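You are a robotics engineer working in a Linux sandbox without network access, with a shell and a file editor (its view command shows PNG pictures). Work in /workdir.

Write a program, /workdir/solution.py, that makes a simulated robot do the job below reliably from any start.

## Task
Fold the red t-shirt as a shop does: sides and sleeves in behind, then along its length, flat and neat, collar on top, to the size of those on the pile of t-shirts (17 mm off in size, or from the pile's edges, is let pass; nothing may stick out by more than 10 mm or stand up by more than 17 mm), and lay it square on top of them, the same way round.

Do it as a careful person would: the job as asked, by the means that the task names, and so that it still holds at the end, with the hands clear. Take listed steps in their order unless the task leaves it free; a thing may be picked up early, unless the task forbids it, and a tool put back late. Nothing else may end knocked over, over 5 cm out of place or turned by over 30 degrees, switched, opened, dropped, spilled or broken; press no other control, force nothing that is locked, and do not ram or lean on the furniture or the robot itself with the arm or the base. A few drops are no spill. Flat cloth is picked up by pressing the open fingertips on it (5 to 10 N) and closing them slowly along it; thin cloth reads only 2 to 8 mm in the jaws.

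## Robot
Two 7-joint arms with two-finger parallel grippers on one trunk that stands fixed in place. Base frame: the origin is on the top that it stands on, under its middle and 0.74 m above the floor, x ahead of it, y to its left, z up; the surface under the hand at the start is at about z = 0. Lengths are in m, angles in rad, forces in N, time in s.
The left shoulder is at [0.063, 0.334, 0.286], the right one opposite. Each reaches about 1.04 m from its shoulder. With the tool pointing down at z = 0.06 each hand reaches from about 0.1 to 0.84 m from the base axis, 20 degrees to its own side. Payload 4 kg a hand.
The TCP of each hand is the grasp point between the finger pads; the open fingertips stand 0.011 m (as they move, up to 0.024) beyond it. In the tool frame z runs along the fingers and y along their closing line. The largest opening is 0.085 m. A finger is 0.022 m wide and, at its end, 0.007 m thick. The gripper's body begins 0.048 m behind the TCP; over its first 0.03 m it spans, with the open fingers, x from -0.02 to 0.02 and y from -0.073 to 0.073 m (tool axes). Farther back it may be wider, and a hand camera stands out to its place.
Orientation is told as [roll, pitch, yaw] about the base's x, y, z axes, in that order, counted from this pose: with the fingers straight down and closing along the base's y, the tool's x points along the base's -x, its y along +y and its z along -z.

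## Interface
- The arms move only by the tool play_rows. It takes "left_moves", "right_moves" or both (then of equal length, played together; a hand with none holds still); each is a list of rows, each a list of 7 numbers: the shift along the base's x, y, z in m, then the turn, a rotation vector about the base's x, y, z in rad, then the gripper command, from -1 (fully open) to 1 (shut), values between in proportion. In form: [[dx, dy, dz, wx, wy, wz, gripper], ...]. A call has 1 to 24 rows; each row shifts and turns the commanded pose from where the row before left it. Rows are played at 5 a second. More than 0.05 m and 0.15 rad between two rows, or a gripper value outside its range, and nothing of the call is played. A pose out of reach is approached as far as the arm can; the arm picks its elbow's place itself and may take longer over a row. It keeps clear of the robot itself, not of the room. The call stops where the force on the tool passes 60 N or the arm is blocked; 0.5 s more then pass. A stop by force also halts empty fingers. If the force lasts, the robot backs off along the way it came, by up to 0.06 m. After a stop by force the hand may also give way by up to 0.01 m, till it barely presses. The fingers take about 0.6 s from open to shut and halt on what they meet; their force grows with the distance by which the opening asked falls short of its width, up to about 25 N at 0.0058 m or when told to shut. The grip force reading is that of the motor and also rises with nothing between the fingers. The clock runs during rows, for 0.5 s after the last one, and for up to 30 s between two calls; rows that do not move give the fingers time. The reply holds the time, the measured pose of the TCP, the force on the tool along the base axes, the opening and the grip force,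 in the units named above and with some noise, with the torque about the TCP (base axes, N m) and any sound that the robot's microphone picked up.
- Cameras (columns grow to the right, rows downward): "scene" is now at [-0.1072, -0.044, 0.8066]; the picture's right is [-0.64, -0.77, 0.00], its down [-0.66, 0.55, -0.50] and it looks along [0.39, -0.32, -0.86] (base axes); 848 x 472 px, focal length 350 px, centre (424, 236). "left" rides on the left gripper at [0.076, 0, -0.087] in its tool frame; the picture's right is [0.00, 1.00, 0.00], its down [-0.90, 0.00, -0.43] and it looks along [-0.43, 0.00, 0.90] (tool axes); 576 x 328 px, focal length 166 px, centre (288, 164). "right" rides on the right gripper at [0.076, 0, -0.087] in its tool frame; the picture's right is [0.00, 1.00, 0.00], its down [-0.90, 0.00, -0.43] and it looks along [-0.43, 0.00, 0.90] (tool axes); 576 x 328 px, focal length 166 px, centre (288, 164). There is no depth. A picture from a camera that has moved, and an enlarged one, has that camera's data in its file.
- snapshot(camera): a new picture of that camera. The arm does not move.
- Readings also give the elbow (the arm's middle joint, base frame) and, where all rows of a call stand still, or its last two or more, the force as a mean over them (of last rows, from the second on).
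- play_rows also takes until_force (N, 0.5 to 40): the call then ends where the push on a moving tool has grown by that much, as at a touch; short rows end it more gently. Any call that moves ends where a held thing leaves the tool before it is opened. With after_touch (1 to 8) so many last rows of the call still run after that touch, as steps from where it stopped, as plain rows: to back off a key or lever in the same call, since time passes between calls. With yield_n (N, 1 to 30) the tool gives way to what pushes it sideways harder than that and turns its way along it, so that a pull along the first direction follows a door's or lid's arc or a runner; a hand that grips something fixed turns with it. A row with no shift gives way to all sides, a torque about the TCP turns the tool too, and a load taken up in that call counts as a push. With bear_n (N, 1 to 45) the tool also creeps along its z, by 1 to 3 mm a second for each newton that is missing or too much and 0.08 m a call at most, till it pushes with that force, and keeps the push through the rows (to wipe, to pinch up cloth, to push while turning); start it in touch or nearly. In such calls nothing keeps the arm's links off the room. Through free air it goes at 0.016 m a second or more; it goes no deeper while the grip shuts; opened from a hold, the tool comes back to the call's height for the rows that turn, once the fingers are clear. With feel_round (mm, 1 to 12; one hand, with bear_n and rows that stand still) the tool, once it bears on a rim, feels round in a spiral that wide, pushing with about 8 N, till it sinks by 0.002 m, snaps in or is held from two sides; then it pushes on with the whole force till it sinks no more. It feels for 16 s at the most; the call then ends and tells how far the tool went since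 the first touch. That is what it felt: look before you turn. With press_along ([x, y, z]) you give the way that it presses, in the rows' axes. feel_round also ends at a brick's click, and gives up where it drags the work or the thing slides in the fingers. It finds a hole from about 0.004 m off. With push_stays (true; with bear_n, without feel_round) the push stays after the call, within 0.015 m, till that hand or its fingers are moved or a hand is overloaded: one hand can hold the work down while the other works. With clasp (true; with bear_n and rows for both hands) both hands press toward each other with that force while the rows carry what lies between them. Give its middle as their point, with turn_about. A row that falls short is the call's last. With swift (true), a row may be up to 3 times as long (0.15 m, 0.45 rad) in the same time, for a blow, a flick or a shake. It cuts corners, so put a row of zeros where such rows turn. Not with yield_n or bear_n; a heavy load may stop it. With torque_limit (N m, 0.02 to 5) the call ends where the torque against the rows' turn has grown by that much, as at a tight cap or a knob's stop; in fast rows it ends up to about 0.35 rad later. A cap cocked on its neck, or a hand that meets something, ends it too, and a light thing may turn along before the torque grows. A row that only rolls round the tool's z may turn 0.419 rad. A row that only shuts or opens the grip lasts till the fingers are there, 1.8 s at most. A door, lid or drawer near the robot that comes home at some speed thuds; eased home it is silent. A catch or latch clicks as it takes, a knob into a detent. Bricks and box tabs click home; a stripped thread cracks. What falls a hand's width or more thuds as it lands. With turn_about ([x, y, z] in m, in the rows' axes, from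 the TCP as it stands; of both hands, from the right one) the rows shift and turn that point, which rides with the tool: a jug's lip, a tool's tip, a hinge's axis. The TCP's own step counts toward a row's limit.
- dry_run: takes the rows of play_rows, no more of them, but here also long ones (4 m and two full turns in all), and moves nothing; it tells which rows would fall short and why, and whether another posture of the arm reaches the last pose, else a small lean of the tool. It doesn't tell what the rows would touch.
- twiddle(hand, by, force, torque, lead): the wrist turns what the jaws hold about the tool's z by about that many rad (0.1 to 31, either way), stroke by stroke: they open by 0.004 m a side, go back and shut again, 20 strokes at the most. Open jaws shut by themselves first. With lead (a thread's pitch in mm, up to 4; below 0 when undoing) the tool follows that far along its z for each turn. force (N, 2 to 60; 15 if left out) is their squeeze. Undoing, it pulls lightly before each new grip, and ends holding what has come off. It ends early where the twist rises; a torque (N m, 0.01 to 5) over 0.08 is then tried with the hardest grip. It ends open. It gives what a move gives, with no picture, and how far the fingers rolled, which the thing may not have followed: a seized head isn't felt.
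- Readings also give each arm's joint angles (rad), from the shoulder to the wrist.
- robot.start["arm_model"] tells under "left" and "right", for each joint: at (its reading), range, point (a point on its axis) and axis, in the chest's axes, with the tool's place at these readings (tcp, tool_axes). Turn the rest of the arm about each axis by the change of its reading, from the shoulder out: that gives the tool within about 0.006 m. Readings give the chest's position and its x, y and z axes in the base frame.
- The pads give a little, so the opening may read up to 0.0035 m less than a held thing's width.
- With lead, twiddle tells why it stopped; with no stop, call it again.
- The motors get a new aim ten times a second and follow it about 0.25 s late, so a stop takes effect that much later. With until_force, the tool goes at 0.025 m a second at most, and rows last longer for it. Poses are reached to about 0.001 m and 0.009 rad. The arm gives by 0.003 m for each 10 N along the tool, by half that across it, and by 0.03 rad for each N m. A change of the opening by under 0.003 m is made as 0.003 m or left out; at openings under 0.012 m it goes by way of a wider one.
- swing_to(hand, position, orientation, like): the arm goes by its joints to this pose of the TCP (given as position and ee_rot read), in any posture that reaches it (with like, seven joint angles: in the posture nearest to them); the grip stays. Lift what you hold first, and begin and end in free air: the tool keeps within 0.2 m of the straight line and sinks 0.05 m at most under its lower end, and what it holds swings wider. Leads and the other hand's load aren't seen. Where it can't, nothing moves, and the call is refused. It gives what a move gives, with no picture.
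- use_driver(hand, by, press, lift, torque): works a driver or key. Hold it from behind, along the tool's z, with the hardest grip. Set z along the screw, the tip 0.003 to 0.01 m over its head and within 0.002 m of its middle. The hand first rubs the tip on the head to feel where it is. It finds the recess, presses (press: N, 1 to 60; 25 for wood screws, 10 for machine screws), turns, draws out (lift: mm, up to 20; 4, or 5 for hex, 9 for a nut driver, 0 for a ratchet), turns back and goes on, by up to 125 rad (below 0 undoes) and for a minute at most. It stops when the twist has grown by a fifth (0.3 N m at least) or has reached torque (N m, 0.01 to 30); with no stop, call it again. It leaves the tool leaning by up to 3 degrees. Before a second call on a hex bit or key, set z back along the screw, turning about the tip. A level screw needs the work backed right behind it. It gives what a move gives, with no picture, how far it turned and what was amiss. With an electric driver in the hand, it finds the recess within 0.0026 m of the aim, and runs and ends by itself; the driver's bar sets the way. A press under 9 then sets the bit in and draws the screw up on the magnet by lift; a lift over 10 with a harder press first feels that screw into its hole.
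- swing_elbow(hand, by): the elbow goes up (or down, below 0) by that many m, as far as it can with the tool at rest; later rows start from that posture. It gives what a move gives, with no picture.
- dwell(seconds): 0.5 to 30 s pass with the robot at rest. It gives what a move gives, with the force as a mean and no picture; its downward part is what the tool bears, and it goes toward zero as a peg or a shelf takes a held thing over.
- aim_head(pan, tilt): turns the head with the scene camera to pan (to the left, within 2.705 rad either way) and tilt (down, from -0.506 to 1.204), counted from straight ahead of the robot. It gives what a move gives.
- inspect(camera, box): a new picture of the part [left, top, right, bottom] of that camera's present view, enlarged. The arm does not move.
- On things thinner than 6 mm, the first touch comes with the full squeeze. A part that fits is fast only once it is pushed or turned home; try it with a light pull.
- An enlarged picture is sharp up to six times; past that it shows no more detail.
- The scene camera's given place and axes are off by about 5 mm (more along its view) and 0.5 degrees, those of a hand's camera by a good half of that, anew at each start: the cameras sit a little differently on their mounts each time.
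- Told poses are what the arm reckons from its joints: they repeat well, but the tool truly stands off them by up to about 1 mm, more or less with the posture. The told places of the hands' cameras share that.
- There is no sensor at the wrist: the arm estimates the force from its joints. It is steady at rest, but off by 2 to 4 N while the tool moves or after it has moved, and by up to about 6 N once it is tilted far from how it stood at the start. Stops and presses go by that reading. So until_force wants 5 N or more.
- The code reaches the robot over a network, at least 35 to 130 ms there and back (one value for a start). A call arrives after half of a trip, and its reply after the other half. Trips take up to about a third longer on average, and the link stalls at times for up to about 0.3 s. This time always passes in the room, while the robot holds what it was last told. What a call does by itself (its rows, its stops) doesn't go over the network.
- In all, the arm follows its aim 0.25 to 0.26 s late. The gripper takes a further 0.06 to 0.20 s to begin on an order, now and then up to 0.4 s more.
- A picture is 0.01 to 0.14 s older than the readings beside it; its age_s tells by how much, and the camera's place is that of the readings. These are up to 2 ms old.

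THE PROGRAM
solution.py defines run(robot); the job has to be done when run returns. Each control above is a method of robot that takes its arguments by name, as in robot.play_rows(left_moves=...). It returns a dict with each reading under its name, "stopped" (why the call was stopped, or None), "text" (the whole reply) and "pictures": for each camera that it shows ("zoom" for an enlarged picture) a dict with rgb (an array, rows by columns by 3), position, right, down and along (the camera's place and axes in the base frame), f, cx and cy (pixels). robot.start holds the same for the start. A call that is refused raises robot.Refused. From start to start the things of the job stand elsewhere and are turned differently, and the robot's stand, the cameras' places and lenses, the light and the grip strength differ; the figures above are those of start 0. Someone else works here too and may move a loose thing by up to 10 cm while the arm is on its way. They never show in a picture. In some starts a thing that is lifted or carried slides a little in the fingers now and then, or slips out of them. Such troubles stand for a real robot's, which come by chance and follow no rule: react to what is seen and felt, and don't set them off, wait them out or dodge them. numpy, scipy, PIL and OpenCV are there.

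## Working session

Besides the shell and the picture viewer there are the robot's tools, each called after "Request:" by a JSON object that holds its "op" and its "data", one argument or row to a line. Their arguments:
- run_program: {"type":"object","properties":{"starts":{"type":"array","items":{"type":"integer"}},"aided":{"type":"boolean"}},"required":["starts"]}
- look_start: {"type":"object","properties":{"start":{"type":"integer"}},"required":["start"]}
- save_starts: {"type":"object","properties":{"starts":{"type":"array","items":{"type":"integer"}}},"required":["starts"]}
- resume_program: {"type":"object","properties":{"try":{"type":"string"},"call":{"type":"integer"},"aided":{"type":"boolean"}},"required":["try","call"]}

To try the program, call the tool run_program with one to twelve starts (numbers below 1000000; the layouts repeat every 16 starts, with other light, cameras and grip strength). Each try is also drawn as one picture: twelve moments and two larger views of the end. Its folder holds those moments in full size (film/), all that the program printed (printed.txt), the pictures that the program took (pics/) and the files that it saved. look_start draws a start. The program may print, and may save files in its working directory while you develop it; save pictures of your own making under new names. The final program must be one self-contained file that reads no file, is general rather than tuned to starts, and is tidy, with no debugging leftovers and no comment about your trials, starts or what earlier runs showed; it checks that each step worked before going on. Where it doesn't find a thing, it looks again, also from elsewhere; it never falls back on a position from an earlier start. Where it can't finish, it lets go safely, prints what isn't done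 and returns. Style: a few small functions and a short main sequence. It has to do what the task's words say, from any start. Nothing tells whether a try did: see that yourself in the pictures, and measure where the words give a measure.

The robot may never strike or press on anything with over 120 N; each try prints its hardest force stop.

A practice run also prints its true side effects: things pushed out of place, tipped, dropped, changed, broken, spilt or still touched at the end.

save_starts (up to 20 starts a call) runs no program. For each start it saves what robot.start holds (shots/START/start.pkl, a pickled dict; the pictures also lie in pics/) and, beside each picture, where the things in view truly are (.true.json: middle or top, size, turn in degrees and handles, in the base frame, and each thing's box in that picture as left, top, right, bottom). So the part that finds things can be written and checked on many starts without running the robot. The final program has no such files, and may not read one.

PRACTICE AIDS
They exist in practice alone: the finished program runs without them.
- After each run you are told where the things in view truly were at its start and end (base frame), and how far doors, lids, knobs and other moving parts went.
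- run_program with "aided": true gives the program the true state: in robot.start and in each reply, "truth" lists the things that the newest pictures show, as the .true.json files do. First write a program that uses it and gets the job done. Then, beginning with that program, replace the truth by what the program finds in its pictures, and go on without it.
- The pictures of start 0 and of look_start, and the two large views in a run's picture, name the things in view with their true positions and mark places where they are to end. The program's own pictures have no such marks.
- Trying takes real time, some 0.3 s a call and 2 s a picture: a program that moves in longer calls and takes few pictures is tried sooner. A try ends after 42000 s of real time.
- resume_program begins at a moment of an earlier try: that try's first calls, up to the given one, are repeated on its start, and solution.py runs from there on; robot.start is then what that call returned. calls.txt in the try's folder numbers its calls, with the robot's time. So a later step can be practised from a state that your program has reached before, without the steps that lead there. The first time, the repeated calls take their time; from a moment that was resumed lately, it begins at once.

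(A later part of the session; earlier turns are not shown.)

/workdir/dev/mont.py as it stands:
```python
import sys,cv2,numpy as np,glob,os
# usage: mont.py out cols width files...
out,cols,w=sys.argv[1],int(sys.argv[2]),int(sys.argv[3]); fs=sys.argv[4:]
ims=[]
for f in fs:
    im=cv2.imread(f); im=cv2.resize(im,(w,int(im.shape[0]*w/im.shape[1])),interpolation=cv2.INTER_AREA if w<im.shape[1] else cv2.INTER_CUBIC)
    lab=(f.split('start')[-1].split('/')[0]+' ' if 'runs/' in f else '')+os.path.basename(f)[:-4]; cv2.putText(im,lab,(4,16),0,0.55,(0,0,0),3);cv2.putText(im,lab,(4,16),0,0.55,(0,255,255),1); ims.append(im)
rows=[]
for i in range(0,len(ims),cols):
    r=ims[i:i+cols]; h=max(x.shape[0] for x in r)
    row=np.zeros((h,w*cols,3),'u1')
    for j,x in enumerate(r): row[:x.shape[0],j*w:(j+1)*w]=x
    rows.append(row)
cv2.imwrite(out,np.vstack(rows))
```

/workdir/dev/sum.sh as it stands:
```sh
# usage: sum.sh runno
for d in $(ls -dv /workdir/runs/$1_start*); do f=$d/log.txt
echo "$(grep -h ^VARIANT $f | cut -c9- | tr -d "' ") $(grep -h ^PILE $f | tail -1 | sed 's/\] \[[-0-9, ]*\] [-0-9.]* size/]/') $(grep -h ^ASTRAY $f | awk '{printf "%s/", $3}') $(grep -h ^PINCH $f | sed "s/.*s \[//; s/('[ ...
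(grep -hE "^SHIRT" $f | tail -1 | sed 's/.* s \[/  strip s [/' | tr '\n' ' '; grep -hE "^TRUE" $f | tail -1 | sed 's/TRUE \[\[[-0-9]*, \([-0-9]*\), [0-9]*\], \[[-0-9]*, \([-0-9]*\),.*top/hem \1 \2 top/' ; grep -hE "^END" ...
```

Request:
{"op": "run_program", "data": {
  "starts": [224,225,226,227,228,229,231,232,234,235,238,239],
  "aided": true
}}

```text
start 224: the program ran to its end; ended at 142 s after 74 calls; force stops 0; side effects: none; picture: runs/020_start224/film.png
truly, at the start (base frame, m): red t-shirt middle [0.347, -0.293, 0.002], its own corners (two of the hem, then the upper outer ends) [[0.567, -0.474, 0.002], [0.589, -0.142, 0.002], [0.249, -0.033, 0.003], [0.216, -0.537, 0.003]], the middle of its top edge [0.144, -0.279, 0.002], 100% lying open; folded blue t-shirt middle [0.461, 0.163, 0.031], turned 63.0 degrees; folded green t-shirt middle [0.452, 0.159, 0.01], turned 61.0 degrees
truly, at the end (base frame, m): red t-shirt middle [0.467, 0.16, 0.055], its own corners (two of the hem, then the upper outer ends) [[0.398, 0.177, 0.043], [0.385, 0.193, 0.054], [0.415, 0.154, 0.055], [0.446, 0.202, 0.058]], the middle of its top edge [0.37, 0.21, 0.047], 25% lying open; label feeder middle [0.389, 0.63, 0.038], turned 90.0 degrees; green tea box middle [0.49, 0.754, 0.022], turned 93.0 degrees; folded blue t-shirt middle [0.461, 0.163, 0.031], turned 63.0 degrees; folded green t-shirt middle [0.452, 0.159, 0.01], turned 61.0 degrees

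start 225: the program ran to its end; ended at 140 s after 75 calls; force stops 0; side effects: none; picture: runs/020_start225/film.png
truly, at the start (base frame, m): red t-shirt middle [0.339, -0.294, 0.002], its own corners (two of the hem, then the upper outer ends) [[0.578, -0.449, 0.002], [0.562, -0.117, 0.002], [0.212, -0.048, 0.003], [0.237, -0.552, 0.002]], the middle of its top edge [0.136, -0.304, 0.002], 100% lying open; folded blue t-shirt middle [0.414, 0.156, 0.031], turned 83.0 degrees; folded green t-shirt middle [0.404, 0.16, 0.01], turned 80.0 degrees
truly, at the end (base frame, m): red t-shirt middle [0.423, 0.155, 0.055], its own corners (two of the hem, then the upper outer ends) [[0.34, 0.158, 0.055], [0.329, 0.184, 0.048], [0.38, 0.155, 0.054], [0.386, 0.167, 0.061]], the middle of its top edge [0.314, 0.169, 0.043], 25% lying open; label feeder middle [0.389, 0.63, 0.038], turned 90.0 degrees; folded blue t-shirt middle [0.414, 0.156, 0.031], turned 83.0 degrees; folded green t-shirt middle [0.404, 0.16, 0.01], turned 80.0 degrees

start 226: the program ran to its end; ended at 130 s after 74 calls; force stops 0; side effects: none; picture: runs/020_start226/film.png
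truly, at the start (base frame, m): red t-shirt middle [0.345, -0.289, 0.002], its own corners (two of the hem, then the upper outer ends) [[0.589, -0.435, 0.002], [0.562, -0.103, 0.002], [0.21, -0.047, 0.003], [0.252, -0.55, 0.003]], the middle of its top edge [0.143, -0.306, 0.002], 100% lying open; folded blue t-shirt middle [0.335, 0.178, 0.031], turned 119.0 degrees; folded green t-shirt middle [0.329, 0.174, 0.01], turned 117.0 degrees
truly, at the end (base frame, m): red t-shirt middle [0.343, 0.19, 0.055], its own corners (two of the hem, then the upper outer ends) [[0.265, 0.141, 0.049], [0.254, 0.155, 0.048], [0.339, 0.125, 0.051], [0.302, 0.198, 0.057]], the middle of its top edge [0.249, 0.132, 0.043], 25% lying open; label feeder middle [0.389, 0.63, 0.038], turned 90.0 degrees; folded blue t-shirt middle [0.335, 0.178, 0.031], turned 119.0 degrees; folded green t-shirt middle [0.329, 0.174, 0.01], turned 117.0 degrees

start 227: the program ran to its end; ended at 141 s after 74 calls; force stops 0; side effects: none; picture: runs/020_start227/film.png
truly, at the start (base frame, m): red t-shirt middle [0.351, -0.307, 0.002], its own corners (two of the hem, then the upper outer ends) [[0.569, -0.49, 0.002], [0.594, -0.158, 0.002], [0.256, -0.046, 0.003], [0.217, -0.549, 0.003]], the middle of its top edge [0.149, -0.291, 0.002], 100% lying open; folded blue t-shirt middle [0.486, 0.166, 0.031], turned 99.0 degrees; folded green t-shirt middle [0.475, 0.155, 0.01], turned 96.0 degrees
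truly, at the end (base frame, m): red t-shirt middle [0.503, 0.171, 0.056], its own corners (two of the hem, then the upper outer ends) [[0.431, 0.159, 0.044], [0.429, 0.178, 0.05], [0.464, 0.149, 0.053], [0.459, 0.171, 0.068]], the middle of its top edge [0.388, 0.151, 0.05], 25% lying open; label feeder middle [0.389, 0.63, 0.038], turned 90.0 degrees; folded blue t-shirt middle [0.486, 0.166, 0.031], turned 99.0 degrees; folded green t-shirt middle [0.475, 0.155, 0.01], turned 96.0 degrees

start 228: the program ran to its end; ended at 135 s after 72 calls; force stops 0; side effects: none; picture: runs/020_start228/film.png
truly, at the start (base frame, m): red t-shirt middle [0.345, -0.322, 0.002], its own corners (two of the hem, then the upper outer ends) [[0.545, -0.525, 0.002], [0.601, -0.197, 0.002], [0.274, -0.054, 0.003], [0.189, -0.551, 0.003]], the middle of its top edge [0.145, -0.288, 0.002], 100% lying open; folded blue t-shirt middle [0.427, 0.151, 0.031], turned 105.0 degrees; folded green t-shirt middle [0.417, 0.138, 0.01], turned 102.0 degrees
truly, at the end (base frame, m): red t-shirt middle [0.436, 0.155, 0.054], its own corners (two of the hem, then the upper outer ends) [[0.359, 0.127, 0.046], [0.35, 0.135, 0.052], [0.396, 0.119, 0.051], [0.394, 0.167, 0.061]], the middle of its top edge [0.329, 0.126, 0.043], 26% lying open; folded blue t-shirt middle [0.427, 0.151, 0.031], turned 105.0 degrees; folded green t-shirt middle [0.417, 0.138, 0.01], turned 102.0 degrees

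start 229: the program ran to its end; ended at 139 s after 75 calls; force stops 0; side effects: none; picture: runs/020_start229/film.png
truly, at the start (base frame, m): red t-shirt middle [0.404, -0.284, 0.002], its own corners (two of the hem, then the upper outer ends) [[0.606, -0.485, 0.002], [0.659, -0.156, 0.002], [0.331, -0.017, 0.003], [0.251, -0.515, 0.003]], the middle of its top edge [0.204, -0.252, 0.002], 100% lying open; folded blue t-shirt middle [0.491, 0.138, 0.031], turned 109.0 degrees; folded green t-shirt middle [0.482, 0.128, 0.01], turned 107.0 degrees
truly, at the end (base frame, m): red t-shirt middle [0.497, 0.139, 0.055], its own corners (two of the hem, then the upper outer ends) [[0.436, 0.086, 0.054], [0.39, 0.128, 0.046], [0.475, 0.098, 0.054], [0.464, 0.134, 0.051]], the middle of its top edge [0.395, 0.102, 0.043], 25% lying open; label feeder middle [0.439, 0.63, 0.038], turned 90.0 degrees; green tea box middle [0.54, 0.754, 0.022], turned 93.0 degrees; folded blue t-shirt middle [0.491, 0.138, 0.031], turned 109.0 degrees; folded green t-shirt middle [0.482, 0.128, 0.01], turned 107.0 degrees

start 231: the program ran to its end; ended at 170 s after 98 calls; force stops 0; side effects: none; picture: runs/020_start231/film.png
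truly, at the start (base frame, m): red t-shirt middle [0.342, -0.296, 0.002], its own corners (two of the hem, then the upper outer ends) [[0.592, -0.433, 0.002], [0.552, -0.103, 0.002], [0.198, -0.059, 0.003], [0.258, -0.56, 0.002]], the middle of its top edge [0.14, -0.32, 0.002], 100% lying open; folded blue t-shirt middle [0.385, 0.173, 0.031], turned 92.0 degrees; folded green t-shirt middle [0.375, 0.168, 0.01], turned 90.0 degrees
truly, at the end (base frame, m): red t-shirt middle [0.394, 0.171, 0.054], its own corners (two of the hem, then the upper outer ends) [[0.308, 0.153, 0.051], [0.293, 0.188, 0.046], [0.357, 0.151, 0.05], [0.348, 0.184, 0.056]], the middle of its top edge [0.282, 0.164, 0.043], 26% lying open; label feeder middle [0.389, 0.63, 0.038], turned 90.0 degrees; folded blue t-shirt middle [0.385, 0.173, 0.031], turned 92.0 degrees; folded green t-shirt middle [0.375, 0.168, 0.01], turned 90.0 degrees

start 232: the program ran to its end; ended at 109 s after 52 calls; force stops 0; side effects: child tee is still touched; picture: runs/020_start232/film.png
truly, at the start (base frame, m): red t-shirt middle [0.355, -0.166, 0.002], its own corners (two of the hem, then the upper outer ends) [[0.64, -0.149, 0.002], [0.429, 0.109, 0.002], [0.107, -0.043, 0.003], [0.426, -0.433, 0.003]], the middle of its top edge [0.198, -0.294, 0.002], 100% lying open; white wash basket middle [0.495, -0.679, 0.033], turned 135.0 degrees
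truly, at the end (base frame, m): red t-shirt middle [0.147, 0.166, 0.095], its own corners (two of the hem, then the upper outer ends) [[0.155, 0.106, 0.051], [0.098, 0.135, 0.044], [0.177, 0.158, 0.048], [0.132, 0.155, 0.067]], the middle of its top edge [0.083, 0.111, 0.01], 15% lying open; folded blue t-shirt middle [0.179, 0.203, 0.031], turned 140.0 degrees; folded green t-shirt middle [0.176, 0.189, 0.01], turned 138.0 degrees
EXC a hand could not reach its place

start 234: the program ran to its end; ended at 148 s after 75 calls; force stops 0; side effects: none; picture: runs/020_start234/film.png
truly, at the start (base frame, m): red t-shirt middle [0.365, -0.29, 0.002], its own corners (two of the hem, then the upper outer ends) [[0.602, -0.449, 0.002], [0.59, -0.116, 0.002], [0.242, -0.042, 0.003], [0.259, -0.546, 0.003]], the middle of its top edge [0.162, -0.297, 0.002], 100% lying open; folded blue t-shirt middle [0.366, 0.137, 0.031], turned 80.0 degrees; folded green t-shirt middle [0.357, 0.14, 0.01], turned 78.0 degrees
truly, at the end (base frame, m): red t-shirt middle [0.378, 0.133, 0.056], its own corners (two of the hem, then the upper outer ends) [[0.282, 0.11, 0.05], [0.301, 0.143, 0.054], [0.337, 0.12, 0.047], [0.34, 0.163, 0.063]], the middle of its top edge [0.274, 0.155, 0.044], 25% lying open; label feeder middle [0.389, 0.63, 0.038], turned 90.0 degrees; green tea box middle [0.49, 0.754, 0.022], turned 93.0 degrees; lavender soap middle [0.407, 0.754, 0.013], turned 87.0 degrees; fudge box middle [0.325, 0.754, 0.016], turned 86.0 degrees; folded blue t-shirt middle [0.366, 0.137, 0.031], turned 80.0 degrees

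start 235: the program ran to its end; ended at 186 s after 85 calls; force stops 0; side effects: none; picture: runs/020_start235/film.png
truly, at the start (base frame, m): red t-shirt middle [0.367, -0.323, 0.002], its own corners (two of the hem, then the upper outer ends) [[0.563, -0.53, 0.002], [0.625, -0.202, 0.002], [0.301, -0.054, 0.003], [0.207, -0.549, 0.003]], the middle of its top edge [0.168, -0.285, 0.002], 100% lying open; folded blue t-shirt middle [0.485, 0.136, 0.031], turned 90.0 degrees; folded green t-shirt middle [0.475, 0.134, 0.01], turned 87.0 degrees; white wash basket middle [0.07, -0.73, 0.033], turned 90.0 degrees
truly, at the end (base frame, m): red t-shirt middle [0.498, 0.136, 0.055], its own corners (two of the hem, then the upper outer ends) [[0.397, 0.115, 0.046], [0.414, 0.146, 0.051], [0.465, 0.111, 0.05], [0.463, 0.173, 0.057]], the middle of its top edge [0.381, 0.137, 0.043], 25% lying open; label feeder middle [0.389, 0.63, 0.038], turned 90.0 degrees; green tea box middle [0.49, 0.754, 0.022], turned 93.0 degrees; folded blue t-shirt middle [0.485, 0.136, 0.031], turned 90.0 degrees; folded green t-shirt middle [0.475, 0.134, 0.01], turned 87.0 degrees

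start 238: the program ran to its end; ended at 145 s after 74 calls; force stops 0; side effects: none; picture: runs/020_start238/film.png
truly, at the start (base frame, m): red t-shirt middle [0.367, -0.315, 0.002], its own corners (two of the hem, then the upper outer ends) [[0.588, -0.495, 0.002], [0.608, -0.162, 0.002], [0.267, -0.056, 0.003], [0.237, -0.56, 0.003]], the middle of its top edge [0.164, -0.303, 0.002], 100% lying open; folded blue t-shirt middle [0.317, 0.189, 0.031], turned 65.0 degrees; folded green t-shirt middle [0.308, 0.185, 0.01], turned 62.0 degrees
truly, at the end (base frame, m): red t-shirt middle [0.325, 0.184, 0.054], its own corners (two of the hem, then the upper outer ends) [[0.239, 0.198, 0.052], [0.249, 0.244, 0.052], [0.288, 0.187, 0.046], [0.3, 0.21, 0.058]], the middle of its top edge [0.225, 0.23, 0.043], 27% lying open; label feeder middle [0.389, 0.63, 0.038], turned 90.0 degrees; green tea box middle [0.49, 0.754, 0.022], turned 93.0 degrees; folded blue t-shirt middle [0.317, 0.189, 0.031], turned 65.0 degrees; folded green t-shirt middle [0.308, 0.185, 0.01], turned 62.0 degrees

start 239: the program ran to its end; ended at 136 s after 74 calls; force stops 0; side effects: none; picture: runs/020_start239/film.png
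truly, at the start (base frame, m): red t-shirt middle [0.362, -0.275, 0.002], its own corners (two of the hem, then the upper outer ends) [[0.566, -0.474, 0.002], [0.616, -0.145, 0.002], [0.286, -0.009, 0.003], [0.211, -0.507, 0.003]], the middle of its top edge [0.161, -0.245, 0.002], 100% lying open; folded blue t-shirt middle [0.332, 0.177, 0.031], turned 76.0 degrees; folded green t-shirt middle [0.323, 0.178, 0.01], turned 74.0 degrees
truly, at the end (base frame, m): red t-shirt middle [0.348, 0.173, 0.055], its own corners (two of the hem, then the upper outer ends) [[0.276, 0.149, 0.044], [0.279, 0.188, 0.047], [0.304, 0.176, 0.054], [0.317, 0.207, 0.063]], the middle of its top edge [0.236, 0.205, 0.043], 27% lying open; label feeder middle [0.389, 0.63, 0.038], turned 90.0 degrees; folded blue t-shirt middle [0.332, 0.177, 0.031], turned 76.0 degrees; folded green t-shirt middle [0.323, 0.178, 0.01], turned 74.0 degrees
```

```bash
cd /workdir; bash dev/sum.sh 020; python3 dev/mont.py /tmp/m.png 4 380 $(ls runs/020_start*/end1.png) runs/020_start231/end3.png
```

```text
2240{inset:0.03,delta:0.02} PILE [[0,-1],1.0] [180,220,40] 0/0/0/0/ 3.6,4.3|3.6,4.3|7.6,8.4|
  strip s [-159,283] L [81,79,79,79,79,73] R [-79,-79,-81,-83,-83,-79] hem -8 17 top 0.025
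  1 box [-113,111,-83,89] W 172 L [87,87,87,85,83,75] R [-77,-83,-83,-81,-83,-81] hem [-62,-14],[-81,-6] neck [-102,3] top 0.077 pile [0,1]
2251{inset:0.035,delta:0.01} PILE [[1,-1],0.6] [181,221,39] 0/0/0/0/ 4.8,4.8|4.8,4.5|8.1,9.2|
  strip s [-159,285] L [79,79,77,79,79,79] R [-85,-83,-83,-83,-83,-83] hem -11 10 top 0.028
  1 box [-113,113,-87,85] W 172 L [85,83,85,85,83,81] R [-85,-87,-85,-81,-83,-83] hem [-75,-5],[-89,20] neck [-102,3] top 0.074 pile [-1,1]
2262{inset:0.035,delta:0.02} PILE [[3,1],1.0] [180,222,39] 0/0/0/0/ 6.0,5.5|5.5,5.3|8.0,8.5|
  strip s [-163,281] L [89,87,87,89,89,87] R [-77,-75,-77,-81,-79,-77] hem -9 19 top 0.026
  1 box [-113,115,-85,97] W 182 L [95,97,95,91,87,85] R [-75,-77,-79,-79,-83,-83] hem [-82,2],[-84,20] neck [-100,2] top 0.073 pile [-3,-1]
2273{inset:0.03,delta:0.03} PILE [[2,-1],0.4] [181,222,34] 0/0/0/0/ 4.0,5.2|4.8,4.8|8.8,8.0|
  strip s [-157,279] L [83,83,83,85,85,83] R [-79,-81,-81,-83,-83,-81] hem -21 28 top 0.026
  1 box [-115,121,-87,89] W 176 L [85,87,83,85,87,87] R [-83,-83,-83,-85,-83,-87] hem [-57,3],[-56,22] neck [-101,2] top 0.08 pile [-2,1]
2284{inset:0.03,delta:0.02} PILE [[0,-1],0.2] [181,220,36] 0/0/0/0/ 4.7,4.3|6.5,3.6|7.6,8.6|
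  strip s [-157,281] L [81,81,83,83,85,87] R [-81,-79,-79,-79,-81,-81] hem -14 18 top 0.025
  1 box [-115,113,-85,87] W 172 L [85,85,85,85,85,83] R [-81,-83,-85,-85,-83,-79] hem [-72,-4],[-79,6] neck [-101,3] top 0.074 pile [0,1]
2295{inset:0.035,delta:0.01,wind:1} PILE [[1,-1],0.4] [178,218,34] 0/0/16/0/ 3.7,4.7|5.6,4.7|8.7,8.4|
  strip s [-159,279] L [79,79,81,85,85,87] R [-81,-79,-75,-75,-75,-77] hem -10 17 top 0.027
  1 box [-115,107,-93,85] W 178 L [85,85,85,79,81,79] R [-83,-93,-89,-83,-81,-79] hem [-70,-30],[-100,25] neck [-104,-1] top 0.074 pile [-1,1]
2317{inset:0.035,delta:0.02} PILE [[1,0],0.8] [182,220,38] 0/0/0/0/ 3.5,4.0|5.3,5.3|7.3,7.5|
  strip s [-159,281] L [87,87,89,89,89,87] R [-85,-83,-83,-83,-81,-79] hem -6 22 top 0.027
  1 box [-115,113,-99,89] W 188 L [85,85,83,85,85,89] R [-95,-99,-95,-91,-89,-85] hem [-77,-15],[-92,18] neck [-103,-4] top 0.073 pile [-1,0]
  2 box [-115,113,-97,87] W 184 L [85,85,83,85,85,87] R [-93,-97,-93,-91,-89,-85] hem [-78,-14],[-92,18] neck [-103,-4] top 0.073 pile [-1,0]
  3 box [-115,113,-99,87] W 186 L [85,85,83,83,85,87] R [-95,-97,-95,-91,-89,-87] hem [-79,-16],[-92,19] neck [-104,-4] top 0.072 pile [-1,0]
2328{inset:0.03,delta:0.02} PILE [[1,-1],0.8] [180,218,36] 0/0/0/0/ 3.6,5.6|3.6,5.3|7.9,8.4|
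  strip s [-157,281] L [77,75,77,79,79,79] R [-81,-83,-83,-85,-85,-89] hem -28 13 top 0.029
      1      ! left hand out of reach,approached as far as the arm can: row 9 (row 9: the arm would meet the robot's body; short by 0.019 m and 0.0 rad)
      1     raise Failed("a hand could not reach its place")
      1 <run_path>.Failed: a hand could not reach its place
23410{inset:0.03,delta:0.03} PILE [[2,-1],1.1] [181,222,37] 0/0/0/0/ 4.8,3.6|6.0,4.3|8.4,7.6|
  strip s [-161,281] L [79,81,83,87,87,87] R [-83,-85,-81,-83,-83,-81] hem -17 14 top 0.027
  1 box [-113,117,-93,85] W 178 L [81,83,83,83,85,83] R [-87,-93,-91,-87,-85,-87] hem [-81,-39],[-67,-4] neck [-96,4] top 0.078 pile [-2,1]
23511{inset:0.035,delta:0.02,wind:1} PILE [[1,1],0.3] [180,220,37] 0/0/112/0/ 3.6,4.0|3.6,3.6|8.3,7.6|
  strip s [-161,281] L [77,77,81,85,87,89] R [-87,-83,-81,-81,-83,-81] hem -28 16 top 0.025
  1 box [-115,117,-85,85] W 170 L [83,83,83,83,83,83] R [-81,-85,-83,-83,-83,-83] hem [-90,-21],[-72,9] neck [-105,1] top 0.073 pile [-1,-1]
      1      ! right hand out of reach,approached as far as the arm can: row 1 (row 1: the arm would meet the other arm; short by 0.037 m and 0.017 rad)
      1      ! right hand out of reach,approached as far as the arm can: row 7 (row 7: joint 1 at its end (1 is at the shoulder); short by 0.016 m and 0.017 rad)
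      1 MEASURE none redness
23814{inset:0.035,delta:0.01} PILE [[1,1],0.3] [180,218,37] 0/0/0/0/ 3.6,4.0|6.0,4.0|8.4,8.4|
  strip s [-157,281] L [87,85,85,85,87,87] R [-79,-79,-81,-81,-81,-83] hem -20 19 top 0.03
  1 box [-113,111,-91,89] W 180 L [87,89,89,87,87,83] R [-91,-91,-91,-89,-87,-85] hem [-76,-25],[-86,21] neck [-102,-2] top 0.075 pile [-1,-1]
23915{inset:0.03,delta:0.03} PILE [[0,0],1.2] [183,222,34] 0/0/0/0/ 4.4,3.9|3.9,3.7|7.6,8.5|
  strip s [-157,283] L [85,83,79,79,81,79] R [-83,-83,-83,-87,-87,-87] hem -23 12 top 0.026
  1 box [-111,123,-97,93] W 190 L [89,91,91,89,89,87] R [-79,-93,-95,-95,-85,-83] hem [-49,-39],[-55,-1] neck [-100,6] top 0.078 pile [0,0]
```

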